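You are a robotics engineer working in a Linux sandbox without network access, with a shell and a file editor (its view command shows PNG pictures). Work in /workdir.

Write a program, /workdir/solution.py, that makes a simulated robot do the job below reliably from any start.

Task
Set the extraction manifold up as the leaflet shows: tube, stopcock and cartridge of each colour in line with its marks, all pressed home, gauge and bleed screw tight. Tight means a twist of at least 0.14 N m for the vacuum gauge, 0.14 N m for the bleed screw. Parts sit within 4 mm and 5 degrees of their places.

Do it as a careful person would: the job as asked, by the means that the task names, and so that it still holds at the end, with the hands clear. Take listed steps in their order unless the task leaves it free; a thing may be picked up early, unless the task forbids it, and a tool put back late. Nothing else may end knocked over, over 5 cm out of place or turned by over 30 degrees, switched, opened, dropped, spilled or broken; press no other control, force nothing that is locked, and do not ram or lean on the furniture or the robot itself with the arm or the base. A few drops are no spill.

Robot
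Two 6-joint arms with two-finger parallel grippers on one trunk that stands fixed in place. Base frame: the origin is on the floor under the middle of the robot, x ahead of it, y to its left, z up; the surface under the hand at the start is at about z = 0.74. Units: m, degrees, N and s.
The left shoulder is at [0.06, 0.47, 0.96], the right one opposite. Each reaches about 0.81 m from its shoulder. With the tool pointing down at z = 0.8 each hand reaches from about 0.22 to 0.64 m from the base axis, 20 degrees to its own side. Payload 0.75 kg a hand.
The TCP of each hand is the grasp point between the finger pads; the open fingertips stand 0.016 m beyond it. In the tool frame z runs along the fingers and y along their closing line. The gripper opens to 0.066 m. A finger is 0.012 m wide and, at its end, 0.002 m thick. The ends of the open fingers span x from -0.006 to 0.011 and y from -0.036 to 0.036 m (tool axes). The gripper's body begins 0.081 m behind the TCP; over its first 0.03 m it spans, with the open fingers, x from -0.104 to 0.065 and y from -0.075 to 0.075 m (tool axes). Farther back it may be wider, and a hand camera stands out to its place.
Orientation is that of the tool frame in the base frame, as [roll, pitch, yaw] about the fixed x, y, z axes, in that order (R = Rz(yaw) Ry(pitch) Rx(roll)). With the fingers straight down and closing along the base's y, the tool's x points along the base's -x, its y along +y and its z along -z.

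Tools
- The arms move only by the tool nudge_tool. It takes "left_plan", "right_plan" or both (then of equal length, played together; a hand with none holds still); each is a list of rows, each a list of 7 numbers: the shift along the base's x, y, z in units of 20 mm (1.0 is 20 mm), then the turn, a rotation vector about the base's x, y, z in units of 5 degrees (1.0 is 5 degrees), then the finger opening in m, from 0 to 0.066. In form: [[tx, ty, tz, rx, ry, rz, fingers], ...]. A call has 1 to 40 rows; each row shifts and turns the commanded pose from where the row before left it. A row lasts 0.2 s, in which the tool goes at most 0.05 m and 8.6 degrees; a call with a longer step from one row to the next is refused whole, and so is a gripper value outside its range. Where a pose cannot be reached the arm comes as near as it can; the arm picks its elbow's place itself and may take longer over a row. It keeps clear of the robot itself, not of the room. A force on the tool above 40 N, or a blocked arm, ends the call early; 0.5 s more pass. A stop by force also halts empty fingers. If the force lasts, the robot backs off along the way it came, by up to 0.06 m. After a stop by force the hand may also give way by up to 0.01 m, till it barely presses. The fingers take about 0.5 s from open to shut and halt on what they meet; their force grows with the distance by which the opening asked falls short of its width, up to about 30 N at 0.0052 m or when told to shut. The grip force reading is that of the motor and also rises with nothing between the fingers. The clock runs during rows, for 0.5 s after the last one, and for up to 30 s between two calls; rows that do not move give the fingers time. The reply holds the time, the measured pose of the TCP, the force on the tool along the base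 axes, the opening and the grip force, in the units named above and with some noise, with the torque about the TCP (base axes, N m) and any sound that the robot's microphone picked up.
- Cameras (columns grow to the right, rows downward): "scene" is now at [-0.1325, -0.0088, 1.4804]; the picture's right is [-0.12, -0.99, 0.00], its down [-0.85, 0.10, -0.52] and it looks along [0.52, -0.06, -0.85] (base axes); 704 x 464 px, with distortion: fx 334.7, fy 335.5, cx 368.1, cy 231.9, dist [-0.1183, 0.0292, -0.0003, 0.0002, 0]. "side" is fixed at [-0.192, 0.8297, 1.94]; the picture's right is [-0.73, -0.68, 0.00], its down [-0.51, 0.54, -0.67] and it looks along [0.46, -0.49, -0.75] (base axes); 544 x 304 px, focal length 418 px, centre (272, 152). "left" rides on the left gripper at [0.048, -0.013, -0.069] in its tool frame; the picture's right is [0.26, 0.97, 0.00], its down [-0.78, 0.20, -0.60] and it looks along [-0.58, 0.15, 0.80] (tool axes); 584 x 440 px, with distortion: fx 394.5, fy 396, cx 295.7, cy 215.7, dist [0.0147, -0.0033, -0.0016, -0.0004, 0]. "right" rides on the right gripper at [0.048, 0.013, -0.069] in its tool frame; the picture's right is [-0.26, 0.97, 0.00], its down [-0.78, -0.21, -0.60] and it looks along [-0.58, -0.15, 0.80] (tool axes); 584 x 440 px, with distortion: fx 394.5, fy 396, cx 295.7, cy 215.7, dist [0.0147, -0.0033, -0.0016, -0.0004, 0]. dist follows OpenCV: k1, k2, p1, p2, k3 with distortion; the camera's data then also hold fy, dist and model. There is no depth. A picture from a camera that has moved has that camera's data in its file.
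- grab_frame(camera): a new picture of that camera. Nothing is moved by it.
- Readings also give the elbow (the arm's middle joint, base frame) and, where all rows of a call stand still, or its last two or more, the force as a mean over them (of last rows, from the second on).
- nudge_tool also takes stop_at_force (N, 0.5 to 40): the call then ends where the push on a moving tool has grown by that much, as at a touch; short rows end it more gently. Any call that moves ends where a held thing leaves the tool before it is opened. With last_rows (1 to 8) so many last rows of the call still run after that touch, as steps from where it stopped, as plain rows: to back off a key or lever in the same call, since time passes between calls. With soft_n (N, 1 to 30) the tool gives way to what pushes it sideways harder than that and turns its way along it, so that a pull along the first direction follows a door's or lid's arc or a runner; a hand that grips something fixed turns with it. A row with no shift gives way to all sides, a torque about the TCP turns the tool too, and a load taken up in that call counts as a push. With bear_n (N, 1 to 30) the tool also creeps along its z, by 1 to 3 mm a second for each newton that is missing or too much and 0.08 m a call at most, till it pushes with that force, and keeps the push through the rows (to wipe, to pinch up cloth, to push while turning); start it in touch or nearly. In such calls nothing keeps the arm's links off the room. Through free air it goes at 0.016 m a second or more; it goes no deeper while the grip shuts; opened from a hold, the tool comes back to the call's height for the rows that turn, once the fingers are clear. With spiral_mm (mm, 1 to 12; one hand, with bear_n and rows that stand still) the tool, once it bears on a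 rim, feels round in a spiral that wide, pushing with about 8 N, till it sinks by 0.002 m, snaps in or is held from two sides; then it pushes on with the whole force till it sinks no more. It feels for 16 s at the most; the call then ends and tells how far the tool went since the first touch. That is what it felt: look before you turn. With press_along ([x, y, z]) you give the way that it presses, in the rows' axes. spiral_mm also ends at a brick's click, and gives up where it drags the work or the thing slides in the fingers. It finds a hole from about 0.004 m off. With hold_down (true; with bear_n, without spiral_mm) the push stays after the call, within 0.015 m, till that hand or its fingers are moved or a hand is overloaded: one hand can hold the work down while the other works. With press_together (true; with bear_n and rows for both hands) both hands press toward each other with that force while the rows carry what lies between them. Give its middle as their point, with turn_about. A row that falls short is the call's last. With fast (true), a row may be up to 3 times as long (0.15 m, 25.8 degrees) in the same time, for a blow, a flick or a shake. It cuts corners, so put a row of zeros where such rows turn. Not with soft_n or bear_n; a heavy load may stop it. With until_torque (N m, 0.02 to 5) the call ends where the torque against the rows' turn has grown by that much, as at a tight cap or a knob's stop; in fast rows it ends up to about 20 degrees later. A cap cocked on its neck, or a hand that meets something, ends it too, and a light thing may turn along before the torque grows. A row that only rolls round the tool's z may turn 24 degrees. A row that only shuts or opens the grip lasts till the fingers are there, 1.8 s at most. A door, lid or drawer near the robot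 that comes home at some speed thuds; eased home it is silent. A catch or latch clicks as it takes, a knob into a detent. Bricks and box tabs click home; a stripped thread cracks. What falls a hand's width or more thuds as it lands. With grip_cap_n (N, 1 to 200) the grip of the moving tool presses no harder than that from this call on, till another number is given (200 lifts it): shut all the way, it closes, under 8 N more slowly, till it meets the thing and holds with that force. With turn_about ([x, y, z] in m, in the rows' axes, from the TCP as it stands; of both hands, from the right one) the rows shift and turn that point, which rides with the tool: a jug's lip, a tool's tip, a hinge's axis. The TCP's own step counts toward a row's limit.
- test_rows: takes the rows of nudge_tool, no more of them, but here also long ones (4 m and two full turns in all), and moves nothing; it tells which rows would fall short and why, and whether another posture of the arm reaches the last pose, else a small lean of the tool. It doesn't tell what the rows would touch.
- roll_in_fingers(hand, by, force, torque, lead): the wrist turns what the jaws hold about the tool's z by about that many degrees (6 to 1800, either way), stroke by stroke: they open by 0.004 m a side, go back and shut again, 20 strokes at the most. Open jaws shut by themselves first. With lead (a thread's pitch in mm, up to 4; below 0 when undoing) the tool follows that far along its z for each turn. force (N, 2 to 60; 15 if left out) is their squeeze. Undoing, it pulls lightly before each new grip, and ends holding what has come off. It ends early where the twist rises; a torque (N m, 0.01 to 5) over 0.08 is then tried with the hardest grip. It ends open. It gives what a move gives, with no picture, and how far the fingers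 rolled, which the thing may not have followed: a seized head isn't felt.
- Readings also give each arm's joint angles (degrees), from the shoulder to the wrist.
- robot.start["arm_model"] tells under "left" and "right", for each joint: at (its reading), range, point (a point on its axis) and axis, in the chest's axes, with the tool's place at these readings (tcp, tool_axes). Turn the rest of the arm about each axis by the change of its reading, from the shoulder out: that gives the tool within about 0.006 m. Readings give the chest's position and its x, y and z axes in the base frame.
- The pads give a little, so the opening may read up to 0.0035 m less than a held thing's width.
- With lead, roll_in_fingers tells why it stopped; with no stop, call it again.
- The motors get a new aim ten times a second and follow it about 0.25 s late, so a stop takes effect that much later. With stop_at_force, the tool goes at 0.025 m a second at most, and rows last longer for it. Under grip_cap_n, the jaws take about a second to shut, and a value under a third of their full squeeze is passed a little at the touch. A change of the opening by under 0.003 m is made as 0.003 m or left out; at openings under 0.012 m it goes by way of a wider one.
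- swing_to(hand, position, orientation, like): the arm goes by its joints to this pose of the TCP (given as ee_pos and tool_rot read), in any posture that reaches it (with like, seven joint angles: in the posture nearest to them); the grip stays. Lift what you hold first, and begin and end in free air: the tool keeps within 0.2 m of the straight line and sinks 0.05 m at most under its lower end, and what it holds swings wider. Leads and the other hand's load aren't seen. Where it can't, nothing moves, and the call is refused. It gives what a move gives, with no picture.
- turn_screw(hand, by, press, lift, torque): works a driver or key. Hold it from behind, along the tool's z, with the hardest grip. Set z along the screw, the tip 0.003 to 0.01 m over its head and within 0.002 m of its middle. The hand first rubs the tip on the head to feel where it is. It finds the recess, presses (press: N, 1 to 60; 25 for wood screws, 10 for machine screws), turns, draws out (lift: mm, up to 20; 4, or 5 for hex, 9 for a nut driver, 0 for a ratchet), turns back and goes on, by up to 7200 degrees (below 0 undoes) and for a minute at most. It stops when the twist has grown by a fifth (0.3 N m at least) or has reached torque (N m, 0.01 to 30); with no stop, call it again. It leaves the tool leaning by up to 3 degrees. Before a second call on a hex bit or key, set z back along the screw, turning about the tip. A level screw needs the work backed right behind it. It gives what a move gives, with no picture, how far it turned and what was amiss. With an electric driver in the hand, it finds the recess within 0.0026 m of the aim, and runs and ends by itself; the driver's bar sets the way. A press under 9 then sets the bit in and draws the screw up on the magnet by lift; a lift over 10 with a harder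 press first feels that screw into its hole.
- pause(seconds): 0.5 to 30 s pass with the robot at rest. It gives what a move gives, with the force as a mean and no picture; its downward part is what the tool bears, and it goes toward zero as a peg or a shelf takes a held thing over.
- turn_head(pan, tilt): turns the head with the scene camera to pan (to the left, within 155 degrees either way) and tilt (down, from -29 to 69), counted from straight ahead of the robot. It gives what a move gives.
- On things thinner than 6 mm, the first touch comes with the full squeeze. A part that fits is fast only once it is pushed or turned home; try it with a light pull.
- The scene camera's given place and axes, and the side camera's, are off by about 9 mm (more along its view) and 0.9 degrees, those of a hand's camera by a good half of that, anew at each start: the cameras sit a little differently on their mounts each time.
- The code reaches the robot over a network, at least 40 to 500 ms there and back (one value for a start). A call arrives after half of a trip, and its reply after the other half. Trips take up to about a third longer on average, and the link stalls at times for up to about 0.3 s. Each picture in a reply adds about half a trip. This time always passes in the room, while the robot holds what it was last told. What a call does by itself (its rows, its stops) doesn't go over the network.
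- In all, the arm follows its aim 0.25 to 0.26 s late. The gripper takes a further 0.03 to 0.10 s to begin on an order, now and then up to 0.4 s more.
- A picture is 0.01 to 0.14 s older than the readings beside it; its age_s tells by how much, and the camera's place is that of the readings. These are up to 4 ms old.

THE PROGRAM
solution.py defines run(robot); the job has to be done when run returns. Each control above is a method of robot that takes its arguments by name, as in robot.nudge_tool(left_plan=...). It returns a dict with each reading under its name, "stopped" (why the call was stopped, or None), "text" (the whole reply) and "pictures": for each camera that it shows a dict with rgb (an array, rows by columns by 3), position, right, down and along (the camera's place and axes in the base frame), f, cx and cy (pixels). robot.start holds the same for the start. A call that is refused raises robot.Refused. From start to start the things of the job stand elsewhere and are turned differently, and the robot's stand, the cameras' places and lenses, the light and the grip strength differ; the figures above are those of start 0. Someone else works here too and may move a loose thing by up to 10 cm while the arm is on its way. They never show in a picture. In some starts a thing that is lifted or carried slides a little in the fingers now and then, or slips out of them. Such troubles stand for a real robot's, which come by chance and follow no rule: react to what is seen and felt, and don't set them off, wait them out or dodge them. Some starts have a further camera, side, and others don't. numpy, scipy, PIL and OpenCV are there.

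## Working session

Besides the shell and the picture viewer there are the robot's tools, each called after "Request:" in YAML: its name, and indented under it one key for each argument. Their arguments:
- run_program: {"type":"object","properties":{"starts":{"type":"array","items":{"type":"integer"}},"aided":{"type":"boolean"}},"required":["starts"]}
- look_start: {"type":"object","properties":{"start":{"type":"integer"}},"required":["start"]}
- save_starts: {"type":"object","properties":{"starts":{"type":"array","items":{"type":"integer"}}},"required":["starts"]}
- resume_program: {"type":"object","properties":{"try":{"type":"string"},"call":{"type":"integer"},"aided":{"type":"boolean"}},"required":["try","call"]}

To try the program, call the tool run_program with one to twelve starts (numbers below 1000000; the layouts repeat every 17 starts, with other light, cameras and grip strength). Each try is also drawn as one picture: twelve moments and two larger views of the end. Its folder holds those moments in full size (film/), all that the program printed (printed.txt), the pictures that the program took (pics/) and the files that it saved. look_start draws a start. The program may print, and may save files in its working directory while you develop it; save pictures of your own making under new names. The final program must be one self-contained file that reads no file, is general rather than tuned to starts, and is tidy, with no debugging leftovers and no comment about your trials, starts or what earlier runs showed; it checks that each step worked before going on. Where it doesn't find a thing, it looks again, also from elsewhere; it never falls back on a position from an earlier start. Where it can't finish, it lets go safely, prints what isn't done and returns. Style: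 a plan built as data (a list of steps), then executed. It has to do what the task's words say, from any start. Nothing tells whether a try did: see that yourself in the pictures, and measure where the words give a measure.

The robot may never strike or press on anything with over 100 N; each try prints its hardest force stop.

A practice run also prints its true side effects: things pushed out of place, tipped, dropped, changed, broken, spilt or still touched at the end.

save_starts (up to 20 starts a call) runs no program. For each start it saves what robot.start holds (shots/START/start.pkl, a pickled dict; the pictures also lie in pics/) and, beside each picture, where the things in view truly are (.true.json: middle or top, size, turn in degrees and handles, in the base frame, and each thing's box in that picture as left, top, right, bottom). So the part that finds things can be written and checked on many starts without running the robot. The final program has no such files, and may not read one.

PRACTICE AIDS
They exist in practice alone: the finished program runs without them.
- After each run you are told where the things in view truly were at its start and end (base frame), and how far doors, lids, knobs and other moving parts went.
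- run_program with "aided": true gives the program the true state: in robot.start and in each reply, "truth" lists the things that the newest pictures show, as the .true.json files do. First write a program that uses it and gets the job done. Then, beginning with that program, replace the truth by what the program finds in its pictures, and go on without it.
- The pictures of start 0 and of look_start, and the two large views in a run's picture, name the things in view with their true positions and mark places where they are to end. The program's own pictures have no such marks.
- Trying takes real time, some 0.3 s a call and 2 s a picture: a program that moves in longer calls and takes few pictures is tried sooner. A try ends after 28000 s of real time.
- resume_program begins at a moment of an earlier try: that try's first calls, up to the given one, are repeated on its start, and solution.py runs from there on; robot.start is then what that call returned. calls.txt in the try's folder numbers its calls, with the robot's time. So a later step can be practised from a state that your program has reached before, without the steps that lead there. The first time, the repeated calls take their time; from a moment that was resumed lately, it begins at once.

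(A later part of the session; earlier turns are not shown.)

```bash
cd /workdir/dev && cat p3_vision.py p5_arm.py
```

```text
# ----------------------------------------------------------------------------------------------
# Pictures, and fitting models to them
# ----------------------------------------------------------------------------------------------

def tones(colours):
    """Brightness, green against red and blue against green, as logarithms."""
    logs = np.log(np.maximum(colours, 0) + 0.08)
    return np.stack([np.log(np.maximum(colours.mean(-1), 0) + 0.08),
                     logs[..., 1] - logs[..., 0], logs[..., 2] - logs[..., 1]], -1)


def bench_colour(pixels):
    """The commonest warm, bright colour among the pixels."""
    pixels = pixels.reshape(-1, 3)
    level = pixels.mean(1)
    pixels = pixels[(level > 0.55 * np.percentile(level, 90)) & (pixels.max(1) < 252)] + 1
    casts = np.log(pixels[:, 1:] / pixels[:, :2])
    counts, reds, blues = np.histogram2d(*casts.T, bins=100, range=[(-0.6, 0.4)] * 2)
    counts = cv2.GaussianBlur(counts, (0, 0), 1.2)
    peaks = np.argwhere((counts == cv2.dilate(counts, np.ones((5, 5)))) & (counts > 0.25 * counts.max()))
    red, blue = peaks[np.argmin(peaks.sum(1))]
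    near = np.hypot(casts[:, 0] - reds[red] - 0.005, casts[:, 1] - blues[blue] - 0.005) < 0.03
    return np.median(pixels[near], 0)


class Picture:
    """A picture with its lens and the camera's pose; colours are multiples of the bench's."""

    def __init__(self, data, frame=None, bench=None):
        axes = np.column_stack([data["right"], data["down"], data["along"]])
        self.frame = pose(data["position"], Rotation.from_matrix(axes).as_matrix()) if frame is None else frame
        self.focal = np.array([data["f"], data.get("fy", data["f"])])
        self.centre = np.array([data["cx"], data["cy"]])
        self.distortion = np.array(data.get("dist", np.zeros(5)), float)
        rgb = np.asarray(data["rgb"], np.float32)
        self.size = np.array(rgb.shape[1::-1])
        small = cv2.blur(rgb, (3, 3))[::3, ::3].reshape(-1, 3)
        self.bench = bench_colour(small) if bench is None else bench
        ratios = small / self.bench
        bare = (np.abs(tones(ratios)[:, 1:]).max(1) < 0.035) & (ratios.mean(1) > 0.5)
        level = np.median(ratios[bare]) if bare.mean() > 0.04 else np.percentile(ratios.mean(1), 90) / 1.1
        self.colours = (rgb / (self.bench * level)).astype(np.float32)

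    @property
    def eye(self):
        return self.frame[:3, 3]

    def project(self, points):
        """Pixels of points; those behind or far beside the camera land far outside the picture."""
        seen = (points - self.eye) @ self.frame[:3, :3]
        depth = np.maximum(seen[..., 2], 1e-6)
        x, y = np.clip(seen[..., 0] / depth, -9, 9), np.clip(seen[..., 1] / depth, -9, 9)
        k1, k2, p1, p2, k3 = self.distortion
        square = np.minimum(x * x + y * y, 2.5)
        radial = 1 + square * (k1 + square * (k2 + square * k3))
        bent = np.stack([x * radial + 2 * p1 * x * y + p2 * (square + 2 * x * x),
                         y * radial + 2 * p2 * x * y + p1 * (square + 2 * y * y)], -1)
        return bent * self.focal + self.centre - 0.5

    def rays(self, pixels):
        lens = np.array([[self.focal[0], 0, self.centre[0]], [0, self.focal[1], self.centre[1]], [0, 0, 1]])
        flat = cv2.undistortPoints(np.asarray(pixels, float).reshape(-1, 1, 2) + 0.5, lens, self.distortion)
        return unit(np.column_stack([flat[:, 0], np.ones(len(flat))])) @ self.frame[:3, :3].T

    def shows(self, pixels, margin=0):
        return ((pixels > margin) & (pixels < self.size - 1 - margin)).all(-1)

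    def sample(self, pixels, image=None):
        pixels = pixels.astype(np.float32)
        return cv2.remap(self.colours if image is None else image, pixels[..., 0], pixels[..., 1],
                         cv2.INTER_LINEAR, borderMode=cv2.BORDER_REPLICATE)


class Matches:
    """The edges of a model that should show in a picture, and where they are found in it."""

    def __init__(self, picture, model, frame, others, search):
        self.picture = picture
        points, tangents, trust, glass = model.edges(apply(inverse(frame), picture.eye))
        placed = apply(frame, points)
        pixels = picture.project(placed)
        along = picture.project(placed + tangents @ frame[:3, :3].T * MM) - pixels
        scale = np.linalg.norm(along, axis=1)
        stride = np.ceil(4.0 / (scale * EDGE_SPACING / MM + 1e-6)).clip(1, 99).astype(int)
        index = np.flatnonzero(picture.shows(pixels, 5) & (np.arange(len(points)) % stride == 0))
        self.count = 0
        if len(index):
            index, sides = self._showing(index, placed, pixels, unit(along), glass, [(model, frame)] + others)
            self.count = len(index)
        self.index, self.points, self.trust = index, points[index], trust[index]
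        self.normals = unit(along[index]) @ np.array([[0.0, 1.0], [-1.0, 0.0]])
        self.pixels = pixels[index]
        self.shifts = self.steps = np.zeros((0, 2 * search + 1))
        if self.count:
            self.shifts, self.steps = self._search(sides, glass[index], search)

    def _showing(self, index, placed, pixels, along, glass, scene):
        """Keeps the edge points that are in sight and have a clear, lone step of colour."""
        picture = self.picture
        away = placed[index] - picture.eye
        reach = np.linalg.norm(away, axis=1)
        index = index[trace(scene, picture.eye, away / reach[:, None], reach)[1] > 0.4]
        if not len(index):
            return index, None
        normals = along[index] @ np.array([[0.0, 1.0], [-1.0, 0.0]])
        probes = pixels[index, None] + np.array([-2.2, -0.5, 0.5, 2.2])[:, None] * normals[:, None]
        sides = tones(trace(scene, picture.eye, picture.rays(probes))).reshape(-1, 4, 3)
        weights = np.array([1.0, 4.0, 3.0])
        step = np.linalg.norm((sides[:, 2] - sides[:, 1]) * weights, axis=1)
        clutter = sum(np.linalg.norm((sides[:, a] - sides[:, b]) * weights, axis=1) for a, b in ((0, 1), (2, 3)))
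        keep = (step > np.where(glass[index], 0.08, 0.12)) & (clutter < 0.4 * step)
        return index[keep], sides[keep, 1:3]

    def _search(self, sides, glass, search):
        """The steps of colour along each normal: where they lie, and how like the expected one they are."""
        offsets = np.arange(-search - 4, search + 5)
        along = self.normals @ np.array([[0.0, 1.0], [-1.0, 0.0]])
        line = self.pixels[:, None] + offsets[:, None] * self.normals[:, None]
        spread = np.where(glass, 2.0, 1.0)[:, None, None] * along[:, None]
        profile = np.mean([self.picture.sample(line + k * spread) for k in (-1.5, -0.5, 0.5, 1.5)], 0)
        profile = cv2.sepFilter2D(profile, -1, np.array([0.25, 0.5, 0.25]), np.ones(1))
        shades, expected = tones(profile), sides[:, 1] - sides[:, 0]
        tint = cv2.sepFilter2D(shades[..., 1], -1, np.array([-1.0, -1.0, 0, 1.0, 1.0]), np.ones(1))
        strength = np.where(glass[:, None], (tint * np.sign(expected[:, 1:2]))[:, 1:-1],
                            np.linalg.norm(profile[:, 2:] - profile[:, :-2], axis=2))[:, 2:-2]
        before, peak, after = strength[:, :-2], strength[:, 1:-1], strength[:, 2:]
        left, right = shades[:, 2:-6], shades[:, 6:-2]
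        size = np.linalg.norm(expected[:, 1:], axis=1, keepdims=True)
        grain = 0.02 * (np.exp(-sides[..., 0].min(1, keepdims=True)) - 0.8)
        slack = np.column_stack([0.22 + 0.4 * np.abs(expected[:, 0]),
                                 0.02 + 0.4 * size + grain, 0.03 + 0.4 * size + grain])
        cost = (((right - left - 0.85 * expected[:, None]) / slack[:, None]) ** 2).sum(2)
        for seen, side in ((left, sides[:, 0]), (right, sides[:, 1])):
            vivid = np.linalg.norm(side[:, 1:], axis=1, keepdims=True)
            slack = np.array([0.6, 0.05, 0.07]) + np.array([0, 0.45, 0.45]) * (vivid + 0.3 * size + 2 * grain)
            cost += np.minimum((((seen - side[:, None]) / slack[:, None]) ** 2).sum(2), 5)
        faint = np.where(glass, 0.03, 0.05)[:, None]
        quality = np.exp(-cost / 6) * np.maximum(peak, 0) ** 2 / (peak ** 2 + faint ** 2)
        quality *= (peak >= before) & (peak > after)
        within = (0.5 * (after - before) / np.maximum(2 * peak - before - after, 1e-6)).clip(-0.5, 0.5)
        return offsets[4:-4] + within, quality

    def predict(self, frame):
        """How many pixels each edge shifts along its normal if the model stands at frame."""
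        return ((self.picture.project(apply(frame, self.points)) - self.pixels) * self.normals).sum(1)


class Fit:
    """The pose of a model that best explains the edges in a picture with other things in it.

    The pose may leave the guess by about slack = (mm along x, y, z, degrees about x, y, z), about the
    pivot and in the given axes of the model. Edges are searched for within fewer and fewer pixels.
    """

    def __init__(self, picture, model, others, guess, slack, pivot=(0, 0, 0), searches=(24, 8, 4), axes=np.eye(3)):
        self.guess, self.pivot = guess, np.asarray(pivot, float)
        root = np.kron(np.eye(2), axes) / np.r_[np.array(slack[:3]) * MM, np.radians(slack[3:])]
        self.stiffness = root @ root.T
        self.change = np.zeros(6)
        for search in searches:
            self.matches = Matches(picture, model, self.frame, others, search)
            if search > 6 and self.matches.steps.any():
                self._vote(search)
            for tolerance in np.geomspace(1.0 + search / 6, 0.7 + search / 16, 4):
                self._improve(tolerance)
        self._judge()

    def _moved(self, change):
        rotation = turn(change[3:])
        return self.guess @ pose(self.pivot + change[:3] - rotation @ self.pivot, rotation)

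    @property
    def frame(self):
        return self._moved(self.change)

    def _linearise(self):
        shifts = self.matches.predict(self.frame)
        moved = [self.matches.predict(self._moved(self.change + 1e-6 * axis)) for axis in np.eye(6)]
        return shifts, (np.column_stack(moved) - shifts[:, None]) / 1e-6

    def _nearest(self, shifts, tolerance):
        """For each edge, how far the likeliest step lies from it, and how good that step is."""
        errors = shifts[:, None] - self.matches.shifts
        best = np.argmax(self.matches.steps / (1 + (errors / (2 * tolerance)) ** 2), 1)[:, None]
        return np.take_along_axis(errors, best, 1)[:, 0], np.take_along_axis(self.matches.steps, best, 1)[:, 0]

    def _vote(self, search):
        """Draws poses from handfuls of steps and takes the one that the most telling edges agree with."""
        slopes, steps, trust = self._linearise()[1], self.matches.steps, self.matches.trust
        spread = np.linalg.inv(slopes.T @ (slopes * trust[:, None]) / 4 + self.stiffness)
        say = np.sqrt(((slopes @ spread) * slopes).sum(1)) * trust
        chances = (steps ** 2 * say[:, None]).ravel()
        drawn = np.random.default_rng(0).choice(chances.size, (1500, 8), p=chances / chances.sum())
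        chosen, shifts = slopes[drawn // steps.shape[1]], self.matches.shifts.ravel()[drawn][..., None]
        across = chosen.transpose(0, 2, 1) / 2
        changes = np.linalg.solve(across @ chosen + self.stiffness,
                                  across @ shifts - (self.stiffness @ self.change)[:, None])[..., 0]
        changes[0] = 0
        width = 0.8 + search / 16
        near = cv2.GaussianBlur(steps, (0, 0), width, sigmaY=0.01, borderType=cv2.BORDER_CONSTANT) * 2.5 * width
        near = np.pad(np.minimum(near, steps.max(1, keepdims=True)), ((0, 0), (1, 1)))
        columns = np.rint(changes @ slopes.T).astype(int).clip(-search - 1, search + 1) + search + 1
        strain = (((self.change + changes) @ self.stiffness) * (self.change + changes)).sum(1)
        self.change = self.change + changes[np.argmax(near[np.arange(len(say)), columns] @ say / say.sum() - 0.004 * strain)]

    def _improve(self, tolerance):
        shifts, slopes = self._linearise()
        errors, quality = self._nearest(shifts, tolerance)
        weights = quality * self.matches.trust / (1 + (errors / tolerance) ** 2) ** 2 / (2 * tolerance) ** 2
        self.information = slopes.T @ (slopes * weights[:, None]) + self.stiffness
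        self.change = self.change - np.linalg.solve(
            self.information, slopes.T @ (weights * errors) + self.stiffness @ self.change)

    def _judge(self):
        """support is the share of the expected edges that are where the model puts them, weakest the
        same for the direction with the least of it, and doubt how far the pivot may be off."""
        shifts, slopes = self._linearise()
        errors, quality = self._nearest(shifts, 1.0)
        trust = self.matches.trust
        agreed = trust * (np.abs(errors) < 1.5) * (quality > 0.12)
        expected, found = [slopes.T @ (slopes * share[:, None]) / 20 + self.stiffness for share in (trust, agreed)]
        self.support = agreed.sum() / (trust.sum() + 5)
        self.weakest = min(np.linalg.eigvals(np.linalg.solve(expected, found)).real.min(), self.support)
        self.doubt = np.sqrt(np.trace(np.linalg.inv(self.information)[:3, :3]))


def ramp(values, start, end):
    return np.clip((values - start) / (end - start), 0, 1)


def kinds_in(picture):
    """For each kind of surface, how much each pixel looks like it (0 to 1)."""
    shades = tones(cv2.GaussianBlur(picture.colours, (0, 0), 0.7))
    level, green, blue = np.exp(shades[..., 0]) - 0.08, shades[..., 1], shades[..., 2]
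    neutral = tones(np.array(LOOKS["white"][:3]))[1:] / 2
    cast = shades[..., 1:] - neutral
    vivid = ramp(np.linalg.norm(cast, axis=2), 0.15, 0.45) * ramp(level, 0.16, 0.26)
    kinds = {}
    for name in COLOURS:
        kinds[name] = vivid * ramp(unit(cast) @ unit(tones(np.array(LOOKS[name][:3]))[1:] - neutral), 0.72, 0.9)
    kinds["vivid"] = np.max([kinds[name] for name in COLOURS], 0)
    kinds["dark"] = ramp(level, 0.7, 0.5) * (1 - vivid)
    kinds["white"] = ramp(blue, 0.04, 0.09) * ramp(level, 0.75, 0.95) * (1 - vivid)
    kinds["tinted"] = ramp(green, 0.012, 0.04) * ramp(level, 0.6, 0.75) * ramp(blue - green, 0.04, 0.01) * (1 - vivid)
    kinds["bench"] = ramp(green, 0.04, 0.02) * ramp(blue, 0.08, 0.04) * ramp(level, 0.55, 0.7) * (1 - vivid)
    return {name: image.astype(np.float32) for name, image in kinds.items()}


def search_bench(picture, kinds, probes, centre, reach, yaws, cell, wanted=3, base=BENCH):
    """The likeliest poses, with scores, of a thing that stands within reach = (x, y) of the centre.

    Probes are (x, y, z in mm, kind of surface, weight) in the thing's own axes.
    """
    margin = int(np.ceil(max(np.hypot(p[0], p[1]) for p in probes) * MM / cell)) + 1
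    counts = [int(r / cell) for r in reach]
    xs, ys = [c + np.arange(-n - margin, n + margin + 1) * cell for c, n in zip(centre, counts)]
    grid = np.stack(np.meshgrid(xs, ys, indexing="ij"), -1)
    layers = {}
    for height in {p[2] for p in probes}:
        pixels = picture.project(np.dstack([grid, np.full(grid.shape[:2], base + height * MM)]))
        for kind in {p[3] for p in probes if p[2] == height}:
            layers[height, kind] = picture.sample(pixels, kinds[kind]) * picture.shows(pixels)
    scores = np.zeros((len(yaws), 2 * counts[0] + 1, 2 * counts[1] + 1), np.float32)
    offsets = np.array([p[:3] for p in probes]) * MM
    for score, yaw in zip(scores, yaws):
        for (i, j, _), probe in zip(np.rint(apply(planar(0, 0, yaw), offsets) / cell).astype(int) + margin, probes):
            score += probe[4] * layers[probe[2], probe[3]][i:i + score.shape[0], j:j + score.shape[1]]
    scores /= sum(p[4] for p in probes if p[4] > 0)
    best = scores.max(0)
    found = []
    for _ in range(wanted):
        i, j = np.unravel_index(best.argmax(), best.shape)
        found.append((best[i, j], planar(xs[i + margin], ys[j + margin], yaws[scores[:, i, j].argmax()], base)))
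        cv2.circle(best, (int(j), int(i)), int(0.025 / cell), -9, -1)
    return found


def fingers(opening):
    """Both fingers in the tool's axes."""
    solids = []
    for side in (1, -1):
        inner = opening / MM / 2 - 0.1
        tip = [(x, side * (inner + y), 16) for x in (-1.5, 8.5) for y in (0, 1.7)]
        knee = [(x, side * (inner + y), -29) for x in (-17.6, 17.6) for y in (4.45, 21.3)]
        root = [(x, side * (inner + y), z) for x, z in ((-19, -29), (19, -27), (30, -37), (30, -60), (-28, -60))
                for y in (4, 26)]
        solids += [Hull(tip + knee, "finger"), Hull(root, "finger", 0)]
    return Model(solids)


# ----------------------------------------------------------------------------------------------
# The arms
# ----------------------------------------------------------------------------------------------

WIDEST = 0.066
# Its weight lets each joint sag below its command, and friction leaves it some play about that.
SAG = np.radians([0.0, -0.9, -0.5, 0.0, 0.1, 0.0])
PLAY = np.radians([0.14, 1.2, 0.25, 0.17, 0.3, 0.15])
SAG_DOUBT = np.radians([0.08, 0.4, 0.3, 0.3, 0.3, 0.1])
STIFFNESS = np.degrees([3.3, 3.3, 4.9, 2.0, 2.0, 2.0])
# How much the end of a move scatters, and how far off the command may be after a call led by force.
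SCATTER = np.r_[[0.7 * MM] * 3, np.radians([0.14] * 3)]
AIM_DOUBT = np.r_[[8 * MM] * 3, np.radians([1.0] * 3)]


def spin(axis, angle):
    return turn(np.eye(3)[axis] * angle)


def heading_of(tool):
    return np.degrees(np.arctan2(-tool[0, 1], tool[1, 1]))


class Linkage:
    """The geometry of an arm: waist, shoulder, elbow and a spherical wrist."""

    def __init__(self, start, side):
        model = start["arm_model"][side]
        points = np.array(model["point"])
        self.shoulder = np.array(start["chest position"]) + points[1]
        self.upper, self.fore, self.hand = np.linalg.norm(
            np.diff([points[1], points[3], points[5], model["tcp"]], axis=0), axis=1)
        self.crank = np.arccos((points[3] - points[1])[2] / self.upper) * np.sign(
            np.cross(UP, points[3] - points[1]) @ model["axis"][1]) - np.radians(model["at"][1])
        self.limits = np.radians(np.delete(model["range"], 2, 0))

    def tool(self, joints):
        waist = spin(2, joints[0])
        upper, fore = waist @ spin(1, joints[1] + self.crank), waist @ spin(1, joints[1] + joints[2])
        rotation = fore @ spin(2, joints[3]) @ spin(1, joints[4]) @ spin(2, joints[5])
        return pose(self.shoulder + self.upper * upper[:, 2] + self.fore * fore[:, 2] + self.hand * rotation[:, 2],
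                    rotation)

    def stretch(self, tools):
        """The wrist's distance from the shoulder, as a share of the most there can be."""
        wrists = tools[..., :3, 3] - self.hand * tools[..., :3, 2]
        return np.linalg.norm(wrists - self.shoulder, axis=-1) / (self.upper + self.fore)

    def joints(self, tool):
        x, y, z = tool[:3, 3] - self.hand * tool[:3, 2] - self.shoulder
        distance = min(np.sqrt(x * x + y * y + z * z), 0.998 * (self.upper + self.fore))
        slope = np.arctan2(np.hypot(x, y), z)
        upper = slope - np.arccos((distance ** 2 + self.upper ** 2 - self.fore ** 2) / (2 * distance * self.upper))
        fore = slope + np.arccos((distance ** 2 + self.fore ** 2 - self.upper ** 2) / (2 * distance * self.fore))
        waist = np.arctan2(y, x)
        wrist = (spin(2, waist) @ spin(1, fore)).T @ tool[:3, :3]
        return np.array([waist, upper - self.crank, fore - upper + self.crank, np.arctan2(wrist[1, 2], wrist[0, 2]),
                         np.arccos(np.clip(wrist[2, 2], -1, 1)), np.arctan2(wrist[2, 1], -wrist[2, 0])])

    def jacobian(self, joints):
        base = self.tool(joints)
        moved = [self.tool(joints + 1e-5 * axis) for axis in np.eye(6)]
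        return np.array([np.r_[m[:3, 3] - base[:3, 3], turn_vector(m[:3, :3] @ base[:3, :3].T)] for m in moved]).T / 1e-5

    def between(self, start, end, step):
        """Poses from start to end, turning the way round that the wrist allows."""
        rolled = self.joints(end) - self.joints(start)
        swing = np.degrees(rolled[0] - rolled[5])
        swing = np.radians(swing + wrap(heading_of(end) - heading_of(start) - swing))
        rest = turn_vector(spin(2, -swing) @ end[:3, :3] @ start[:3, :3].T)
        shift = end[:3, 3] - start[:3, 3]
        count = int(max(np.linalg.norm(shift), 0.27 * np.hypot(swing, np.linalg.norm(rest))) / step) + 1
        return [pose(start[:3, 3] + t * shift, spin(2, t * swing) @ turn(t * rest) @ start[:3, :3])
                for t in np.arange(1, count + 1) / count]


class Arm:
    """Moves one arm to poses. Its joints stand off their readings by offsets, and its shoulder off its
    given place by a shift. A Kalman filter follows the sag and the play of the joints, and the error in
    what it takes the standing command to be."""

    def __init__(self, robot, side):
        self.robot, self.side = robot, side
        self.linkage = Linkage(robot.start, side)
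        self.offsets, self.shift, self.snapped = np.zeros(6), np.zeros(3), False
        self.note(robot.start)
        self.opening, self.sag, self.play = WIDEST, SAG, PLAY
        self.doubt = np.diag(np.r_[SAG_DOUBT, 0.3 * PLAY, np.zeros(6)] ** 2)
        self.forget_aim()

    def note(self, reply):
        rotation = Rotation.from_euler("xyz", reply[self.side + "_tool_rot"], degrees=True).as_matrix()
        self.joints = self.linkage.joints(pose(reply[self.side + "_ee_pos"] + self.shift, rotation)) + self.offsets
        self.tool = self.linkage.tool(self.joints)
        self.width, self.reply = reply[self.side + "_grip_width"], reply
        self.snapped = self.snapped or "snap" in reply.get("text", "")
        return reply

    def correct(self, offsets, shift):
        self.sag = self.sag - (offsets - self.offsets)
        self.linkage.shoulder = self.linkage.shoulder + shift - self.shift
        self.aim = pose(shift - self.shift) @ self.aim
        self.offsets, self.shift = offsets, shift
        self.note(self.reply)

    def forget_aim(self):
        """For when the robot has moved its command by itself."""
        self.aim = self.linkage.tool(self.joints + self.sag)
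        self.doubt[12:], self.doubt[:, 12:] = 0, 0
        self.doubt[12:, 12:] = np.diag(AIM_DOUBT ** 2)

    def send(self, aims, **options):
        """Commands one pose after the other; returns why the robot stopped, if it did."""
        rows = []
        for aim in aims:
            shift, swing = aim[:3, 3] - self.aim[:3, 3], turn_vector(aim[:3, :3] @ self.aim[:3, :3].T)
            parts = int(max(np.linalg.norm(shift) / 0.048, np.degrees(np.linalg.norm(swing)) / 8.3)) + 1
            rows += [[*map(float, np.r_[shift / 0.02, np.degrees(swing) / 5] / parts), self.opening]] * parts
            self.aim = aim
        for first in range(0, len(rows), 40):
            reply = self.note(self.robot.nudge_tool(**{self.side + "_plan": rows[first:first + 40]}, **options))
            if reply["stopped"]:
                self.forget_aim()
                return reply["stopped"]
        return None

    def glide(self, *targets, step=25 * MM, free=True, **options):
        """Goes through the targets on straight lines. In free air the miss at the end is learnt from."""
        path = [self.tool]
        for target in targets:
            path += self.linkage.between(path[-1], target, step)
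        began, last, way, aims = self.joints, self.joints, np.zeros(6), []
        for joints in map(self.linkage.joints, path[1:]):
            moving = np.abs(joints - last) > np.radians(0.06)
            way = np.where(moving, np.sign(joints - last), way)
            if not aims:
                aims.append(self.linkage.tool(last + self.sag + 0.8 * way * self.play))
            last = np.where(moving, joints, last)
            aims.append(self.linkage.tool(last + self.sag + way * self.play))
        stopped = self.send(aims + aims[-1:], **options)
        change = min(np.abs(self.joints - began).max() / np.radians(40), 1)
        self.doubt[:12, :12] += np.diag(np.r_[SAG_DOUBT, 0.2 * PLAY] ** 2) * (change ** 2 + 0.003)
        if free and not stopped:
            moved = self.joints - began
            self._learn(np.where(way, way, np.sign(moved) * (np.abs(moved) > np.radians(0.2))))
        return stopped

    def _learn(self, way):
        """A joint that has just moved stands at one end of its play."""
        known, to_joints = way != 0, np.linalg.inv(self.linkage.jacobian(self.joints))
        slopes = np.hstack([np.eye(6), np.diag(way), -to_joints])[known]
        surprise = (self.linkage.joints(self.aim) - self.joints - self.sag - way * self.play)[known]
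        noise = (to_joints * SCATTER ** 2) @ to_joints.T + np.eye(6) * np.radians(0.07) ** 2
        gain = self.doubt @ slopes.T @ np.linalg.inv(slopes @ self.doubt @ slopes.T + noise[np.ix_(known, known)])
        sag, play, shift, swing = np.split(gain @ surprise, [6, 12, 15])
        self.doubt = self.doubt - gain @ slopes @ self.doubt
        self.sag, self.play = self.sag + sag, np.clip(self.play + play, 0.2 * PLAY, 3 * PLAY)
        self.aim = pose(self.aim[:3, 3] + shift, turn(swing) @ self.aim[:3, :3])

    def miss(self, target, point=(0, 0, 0)):
        """How far a point of the tool is from where the target puts it; height counts half, and a
        degree as a millimetre."""
        swing = np.degrees(np.linalg.norm(turn_vector(target[:3, :3] @ self.tool[:3, :3].T)))
        return max(np.linalg.norm((apply(target, point) - apply(self.tool, point)) * (1, 1, 0.5)), swing * MM)

    def go(self, *targets, within=2 * MM, step=25 * MM, point=(0, 0, 0)):
        """Glides through the targets and corrects until the last one is met."""
        for attempt in range(6):
            if attempt and self.miss(targets[-1], point) < within:
                break
            stopped = self.glide(*(targets[-1:] if attempt else targets), step=step)
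            if stopped:
                raise Trouble(f"the {self.side} arm was stopped: {stopped}")

    def grip(self, opening, **options):
        self.opening = float(np.clip(opening, 0, WIDEST))
        self.send([self.aim], **options)

    def leaning(self, force):
        """The joints' command for pushing straight down with a force, from the standing command."""
        return self.linkage.joints(self.aim) - force * self.linkage.jacobian(self.joints)[2] / STIFFNESS

    def press(self, *forces):
        """Leans down with one force after the other, until something snaps home, and eases off again."""
        ramps = [[self.linkage.tool(self.leaning(share)) for share in np.interp(range(1, 6), (0, 3), ends)]
                 for ends in zip((0, *forces), forces)]
        for aims in ramps:
            if self.snapped or self.send(aims):
                break
        self.glide(self.tool, free=False)

    def roll(self, angles, force=0.0, **options):
        """Rolls the wrist clockwise through the angles; returns whether it was stopped, and the twist it feels."""
        joints = self.leaning(force)
        stopped = self.send([self.linkage.tool(joints + np.eye(6)[5] * np.radians(a)) for a in angles], **options)
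        return stopped, -np.dot(self.reply[self.side + "_torque"], self.tool[:3, 2])
```

```bash
cd /workdir/dev && cat p6_bench.py p7_hand.py p8_racks.py
```

```text
# ----------------------------------------------------------------------------------------------
# The map of the bench
# ----------------------------------------------------------------------------------------------

MAP_CENTRE, MAP_REACH, MAP_CELL = np.array([0.5, 0.0]), np.array([0.4, 0.75]), 5 * MM


def silhouette(picture, thing, grow):
    """The pixels that a thing may cover."""
    pixels = picture.project(apply(thing.frame, thing.model.corners)).clip(-2000, 2000)
    mask = np.zeros(picture.colours.shape[:2], np.uint8)
    cv2.fillConvexPoly(mask, cv2.convexHull(np.rint(pixels).astype(np.int32)), 1)
    return cv2.dilate(mask, np.ones((2 * grow + 1, 2 * grow + 1))) > 0


class Bench:
    """Where the things stand, and where the bench is bare."""

    def __init__(self, robot):
        self.robot = robot
        self.tank, self.carrier, self.lid, self.leaflet = make_tank(), make_carrier(), make_lid(), make_leaflet()
        self.racks = [make_rack(kind) for kind in RACKS]
        self.bare = None

    @property
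    def things(self):
        """All that is not in a hand."""
        return [t for t in (self.tank, self.carrier, self.lid, *self.racks, self.leaflet) if t.frame is not None]

    def survey(self):
        """Finds all things in the scene camera's picture; returns those that it doesn't find."""
        picture = Picture(self.robot.grab_frame(camera="scene")["pictures"]["scene"])
        kinds = kinds_in(picture)
        bare, missing = kinds["bench"].copy(), []
        for group in ([self.lid], [self.tank], [self.carrier], list(self.racks), [self.leaflet]):
            while group:
                (score, frame), thing = max(((self._search(picture, kinds, t), t) for t in group), key=lambda f: f[0][0])
                group.remove(thing)
                thing.frame, thing.score = frame, score
                if score < 0.3:
                    missing.append(thing)
                elif thing is not self.leaflet:
                    bare[silhouette(picture, thing, 3)] = 1
                    for image in kinds.values():
                        image[silhouette(picture, thing, 0)] = 0
        xs, ys = [np.arange(c - r, c + r, MAP_CELL) for c, r in zip(MAP_CENTRE, MAP_REACH)]
        pixels = picture.project(np.stack(np.meshgrid(xs, ys, [BENCH], indexing="ij"), -1)[:, :, 0])
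        self.bare = cv2.medianBlur(((picture.sample(pixels, bare) > 0.5) & picture.shows(pixels)).astype(np.uint8), 3)
        return missing

    def _search(self, picture, kinds, thing):
        if thing is self.leaflet:
            return search_bench(picture, kinds, thing.probes, (0.8, 0), (0.2, 0.4), np.arange(-120, -59, 3), 6 * MM, 1)[0]
        yaws = np.arange(0, 360, 4) if thing in (self.lid, self.carrier) else np.arange(-180, 0, 4)
        score, frame = search_bench(picture, kinds, thing.probes, (0.48, 0), (0.3, 0.58), yaws, 4 * MM, 1)[0]
        return search_bench(picture, kinds, thing.probes, frame[:2, 3], (0.01, 0.01),
                            yaw_of(frame) + np.arange(-5, 6), 1.5 * MM, 1)[0]
# ----------------------------------------------------------------------------------------------
# The hands: arms that see
# ----------------------------------------------------------------------------------------------

STRETCH, MOVED = 0.975, 15 * MM
# Slack of a fit (mm, degrees) and its searches (pixels): before the arm's errors are known, at the first
# look after a long way, and at a look soon after another.
ROUGH_LOOK = {"slack": (12, 12, 6, 2, 2, 4), "searches": (48, 16, 6, 4)}
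FIRST_LOOK = {"slack": (8, 8, 2, 0.5, 0.5, 3), "searches": (32, 10, 6, 4)}
NEXT_LOOK = {"slack": (3, 3, 1.5, 0.4, 0.4, 1), "searches": (14, 6, 4)}
Load = namedtuple("Load", "model grip taken")


def hand_points(opening):
    """Points all over the fingers, the camera and the front of the gripper, in the tool's axes."""
    points = []
    for z in np.arange(16, -61, -5.0):
        half, thick = min(5 + 0.28 * (16 - z), 17.6) + 10 * (z < -32), min(1.7 + 0.436 * (16 - z), 26)
        middle = max(3.5 - 0.078 * (16 - z), 0)
        points += [(middle + x, side * (opening / MM / 2 + y), z)
                   for side in (1, -1) for x in (-half, 0, half) for y in (0.1 * (16 - z), thick)]
    points += [(x, y, z) for x, z in ((32, -82), (48, -69), (66, -56), (78, -74)) for y in np.arange(-36, 37, 9)]
    points += [(x, y, -81) for x in np.linspace(-104, 65, 9) for y in np.linspace(-75, 75, 9)]
    return np.array(points) * MM


def stretch_cost(stretch):
    return 30 * np.maximum(stretch - 0.9, 0) ** 2 + 10 * np.maximum(0.42 - stretch, 0) ** 2


def sound(fit):
    """Whether a fit is borne out all round, or else mostly, with the thing just where it was expected."""
    if fit.support > 0.6 and np.linalg.norm(fit.change[:3]) < 2 * MM:
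        return fit.weakest > 0.1 and fit.doubt < 3 * MM
    return fit.support > 0.45 and fit.weakest > 0.25 and fit.doubt < 2.5 * MM


class Hand(Arm):
    """An arm with a camera, which keeps the map up to date."""

    def __init__(self, robot, side, bench):
        super().__init__(robot, side)
        self.bench = bench
        self.load = None
        self.mount, self.bench_colour, self.mount_support = None, None, 0.0
        self.calibrate(robot.start["pictures"][side])

    def calibrate(self, data):
        """Learns from a picture of the open fingers how the camera really sits on the hand."""
        picture = Picture(data)
        picture.frame = inverse(self.tool) @ picture.frame
        fit = Fit(picture, fingers(WIDEST), [], np.eye(4), (8, 8, 8, 0.7, 0.7, 0.7), searches=(64, 24, 8, 4))
        if fit.support >= self.mount_support:
            self.mount, self.bench_colour = inverse(fit.frame) @ picture.frame, picture.bench
            self.mount_support = fit.support

    def stretch(self, targets):
        return self.linkage.stretch(np.asarray(targets))

    def distance(self, thing):
        return np.linalg.norm(thing.frame[:3, 3] - self.linkage.shoulder)

    def bearing(self, place):
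        """The heading from the shoulder to a place."""
        x, y = place[:2] - self.linkage.shoulder[:2]
        return np.degrees(np.arctan2(y, x))

    # Seeing

    def grab(self):
        return self.robot.grab_frame(camera=self.side)["pictures"][self.side]

    def picture(self):
        return Picture(self.grab(), self.tool @ self.mount, self.bench_colour)

    def scene(self, without):
        """What the camera may see besides one model."""
        scene = [(fingers(self.width), self.tool)]
        scene += [(t.model, t.frame) for t in self.bench.things if np.linalg.norm((t.frame - self.tool)[:3, 3]) < 0.55]
        if self.load:
            scene.append((self.load.model, self.tool @ self.load.grip))
        return [(model, frame) for model, frame in scene if model is not without]

    def find(self, picture, thing, focus=(0, 0, 0), manner=FIRST_LOOK, others=()):
        """The fit of a thing at its place on the map or else some way from it, if there is a sound one."""
        others = self.scene(thing.model) + list(others)
        fit = Fit(picture, thing.model, others, thing.frame, pivot=focus, **manner)
        if not sound(fit):
            guesses = search_bench(picture, kinds_in(picture), thing.probes, thing.frame[:2, 3], (0.12, 0.12),
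                                   yaw_of(thing.frame) + np.arange(-30, 31, 3), 3 * MM, base=thing.frame[2, 3])
            fits = [Fit(picture, thing.model, others, guess, pivot=focus, **FIRST_LOOK) for _, guess in guesses]
            fit = max(fits, key=lambda f: sound(f) * f.support)
        return fit if sound(fit) else None

    def settle(self, thing, seen, focus=(0, 0, 0)):
        """Moves a thing on the map to where it is seen, and tells how far that is. Its height is known,
        and corrects the hand's."""
        level = pose(apply(seen, focus)) @ planar(0, 0, yaw_of(seen)) @ pose(-np.array(focus))
        self.correct(self.offsets, self.shift + UP * (thing.frame - level)[2, 3])
        distance = np.linalg.norm((apply(level, focus) - apply(thing.frame, focus))[:2])
        distance += 0.1 * abs(np.radians(wrap(yaw_of(level) - yaw_of(thing.frame))))
        thing.move_to(level)
        return distance

    def look(self, thing, focus=(0, 0, 0), manner=NEXT_LOOK):
        """Places the thing anew on the map, and the load in the hand, from one picture."""
        picture = self.picture()
        if self.load:
            self.regard_load(picture)
        fit = self.find(picture, thing, focus, manner)
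        if not fit:
            raise Lost(thing)
        if self.settle(thing, fit.frame, focus) > MOVED:
            raise Moved(f"the {thing.name} has moved")

    def regard_load(self, picture):
        """Sees how the load sits now; it can only slide and turn in the plane of the pads."""
        model, grip, taken = self.load
        tool = inverse(taken)
        fits = []
        for slack, searches in (((2, 1.2, 2, 1.2, 3, 2), (16, 6, 4)), ((5, 1.2, 8, 1.2, 10, 6), (56, 16, 6, 4))):
            fits.append(Fit(picture, model, self.scene(model), self.tool @ taken, slack, tool[:3, 3], searches, tool[:3, :3]))
            if fits[-1].weakest > 0.4:
                break
        fit = max(fits, key=lambda f: f.support)
        if fit.support > 0.35:
            grip = inverse(self.tool) @ fit.frame
            self.load = Load(model, grip, taken if fit is fits[0] else grip)
        return fit

    def view(self, place, heading, tilt, distance):
        """A pose from which the place shows just beyond the gap between the fingertips."""
        ray = unit(np.array([20, 0, 16]) * MM - self.mount[:3, 3])
        return self.within_reach(tool_pose(place, heading, tilt) @ pose(-self.mount[:3, 3] - distance * ray))

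    # Moving

    def within_reach(self, target):
        """The target, drawn toward the shoulder as far as need be."""
        while self.stretch(target) > STRETCH:
            target = pose(unit((self.linkage.shoulder - target[:3, 3]) * (1, 1, 0)) * 5 * MM) @ target
        return target

    def strain(self, target):
        """What it costs the arm to be at the target; infinite if it cannot."""
        joints, stretch = self.linkage.joints(target), self.stretch(target)
        low, high = self.linkage.limits.T
        if stretch > STRETCH + 0.01 or joints[4] < np.radians(25) or min(*(joints - low), *(high - joints)) < np.radians(8):
            return np.inf
        return stretch_cost(stretch) + 0.03 * joints[5] ** 2

    def clearance(self, tools, points, without=()):
        """How near the points, given in the tool's axes, come to the bench or to a thing on it."""
        points = np.vstack([apply(tool, points) for tool in tools])
        least = points[:, 2].min() - BENCH
        for thing in self.bench.things:
            if thing not in without:
                local = apply(inverse(thing.frame), points)
                corners = thing.bulk.corners
                near = ((local > corners.min(0) - least) & (local < corners.max(0) + least)).all(1)
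                least = min(least, thing.bulk.gap(local[near]).min(initial=least))
        return least

    def travel(self, target, within=4 * MM):
        """Goes to the target, rising as far as it takes to pass over everything on the way."""
        start, points = self.tool, hand_points(self.opening)
        if self.load:
            points = np.vstack([points, apply(self.load.grip, self.load.model.edges(UP)[0][::4])])
        for height in np.arange(max(start[2, 3], target[2, 3]), BENCH + 0.4, 0.015):
            first, last = [lift(height - end[2, 3]) @ end for end in (start, target)]
            route = [self.within_reach(p) for p in [first] + self.linkage.between(first, last, 20 * MM)]
            if self.clearance(route, points) > 18 * MM:
                break
        self.go(*route, target, within=within, step=40 * MM)

    @property
    def parking(self):
        x, y, _ = self.linkage.shoulder
        return tool_pose((x + 0.24, y, BENCH + 0.29), 0)

    @property
    def parked(self):
        return self.miss(self.parking) < 30 * MM

    def park(self):
        if not self.parked:
            self.travel(self.parking, within=25 * MM)
# ----------------------------------------------------------------------------------------------
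# The survey: what the racks hold, and how far the arms are off their readings
# ----------------------------------------------------------------------------------------------

ARM_DOUBT = np.r_[np.radians([0.8, 0.3, 0.3, 3.0, 2.0, 2.5]), np.array([4, 4, 3]) * MM]
MAP_DOUBT = np.array([12 * MM, 12 * MM, 2.5])
Sighting = namedtuple("Sighting", "hand readings thing in_tool")


def shown(picture, kinds, frame, points, kind):
    """For each row of points of a thing (mm), how much of it looks like a kind of surface."""
    pixels = picture.project(apply(frame, np.array(points) * MM))
    return (picture.sample(pixels, kinds[kind]) * picture.shows(pixels)).mean(1)


def read_rack(picture, kinds, others, kind, rough):
    """Takes the rack for one of this kind; returns how well that holds, the rack and its fit."""
    rack = make_rack(kind)
    frame = search_bench(picture, kinds, rack.probes, rough[:2, 3], (0.045, 0.045),
                         yaw_of(rough) + np.arange(-10, 11, 2), 2 * MM, 1)[0][1]
    slots, certainty = (np.arange(5) - 2) * RACK_PITCH, 1.0
    for _ in range(2):
        if kind != "screw":
            band = [[(x + dx, 0, RACKS[kind][3] + BANDS[kind] + dz) for dx in (-3, 0, 3) for dz in (-5, -2, 2, 5)]
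                    for x in slots]
            evidence = np.array([shown(picture, kinds, frame, band, colour) for colour in COLOURS]).T
            order = linear_sum_assignment(-evidence)[1]
            rack, certainty = make_rack(kind, [COLOURS[k] for k in order]), np.sort(evidence[range(5), order])[1]
        fit = Fit(picture, rack.model, others, frame, **ROUGH_LOOK)
        frame = fit.frame
    if kind == "stopcock":
        handles = [[(x, -13, z) for z in (20, 23, 26)] for x in slots]
        certainty = min(certainty, shown(picture, kinds, frame, handles, "vivid").mean())
    return sound(fit) * (certainty > 0.3) * fit.support, rack, fit


def inspect_rack(hand, rack):
    """Learns from close by what a rack holds; returns the rack as it is, and where it is seen."""
    place = rack.frame[:3, 3] + UP * 0.6 * rack.model.corners[:, 2].max()
    facing = hand.bearing(place) + wrap(2 * (yaw_of(rack.frame) + 90 - hand.bearing(place))) / 2
    turned = rack.frame @ planar(0, 0, 180)
    guesses = [("screw", rack.frame), ("screw", turned)] if GAUGE in rack.holds else [
        ("tube", rack.frame), ("cartridge", rack.frame), ("stopcock", rack.frame), ("stopcock", turned)]
    for swing, tilt, distance in ((0, 25, 0.235), (20, 15, 0.27), (-20, 30, 0.25)):
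        hand.travel(hand.view(place, facing + swing, tilt, distance), within=10 * MM)
        picture = hand.picture()
        kinds, others = kinds_in(picture), hand.scene(rack.model)
        (score, read, fit), frame = max(((read_rack(picture, kinds, others, *guess), guess[1]) for guess in guesses),
                                        key=lambda found: found[0][0])
        if score > 0.7:
            read.frame = frame
            hand.bench.racks[hand.bench.racks.index(rack)] = read
            return read, fit.frame
    raise Lost(rack)


class Survey:
    """Finds the errors of both arms and the places of things that best fit all sightings of those things."""

    def __init__(self, hands):
        self.hands, self.sightings, self.rough = hands, [], {}

    def record(self, hand, thing, seen):
        if np.linalg.norm((seen - thing.frame)[:2, 3]) > 35 * MM:
            self.sightings = [sighting for sighting in self.sightings if sighting.thing is not thing]
            self.rough[thing] = planar(*seen[:2, 3], yaw_of(seen), BENCH)
        self.rough.setdefault(thing, thing.frame)
        self.sightings.append(Sighting(hand, hand.joints - hand.offsets, thing, inverse(hand.tool) @ seen))
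        best = least_squares(self._misfit, np.zeros(18 + 3 * len(self.rough)), loss="soft_l1", f_scale=3)
        errors, frames = self._unpack(best.x)
        for other, error in errors.items():
            other.correct(error[:6], error[6:])
        for other, frame in frames.items():
            other.frame = frame
        log('CAL', hand.side, np.degrees(hand.offsets).round(2), (hand.shift * 1e3).round(1), 'res', best.fun[-6:].round(1), 'rms %.2f' % best.fun[len(best.x):].std())

    def _unpack(self, unknowns):
        changes = unknowns[18:].reshape(-1, 3) * MAP_DOUBT
        return (dict(zip(self.hands, unknowns[:18].reshape(2, 9) * ARM_DOUBT)),
                {thing: frame @ planar(*change) for (thing, frame), change in zip(self.rough.items(), changes)})

    def _misfit(self, unknowns):
        errors, frames = self._unpack(unknowns)
        misfits = [unknowns]
        for hand, readings, thing, in_tool in self.sightings:
            tool = pose(errors[hand][6:] - hand.shift) @ hand.linkage.tool(readings + errors[hand][:6])
            off = inverse(frames[thing]) @ tool @ in_tool
            misfits += [off[:3, 3] / MM, 3 * np.degrees(turn_vector(off[:3, :3]))]
        return np.concatenate(misfits)

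    def circle(self, hand, thing):
        """Sights one thing from several sides."""
        for swing, tilt in ((-80, 20), (-35, 0), (35, 35), (80, 15)):
            place = thing.frame[:3, 3] + UP * 0.04
            view = hand.view(place, hand.bearing(place) + swing, tilt, 0.24)
            if np.isfinite(hand.strain(view)) and hand.clearance([view], hand_points(WIDEST)) > 0.04:
                hand.travel(view, within=15 * MM)
                fit = hand.find(hand.picture(), thing, manner=ROUGH_LOOK)
                if fit and fit.support > 0.6:
                    self.record(hand, thing, fit.frame)
```

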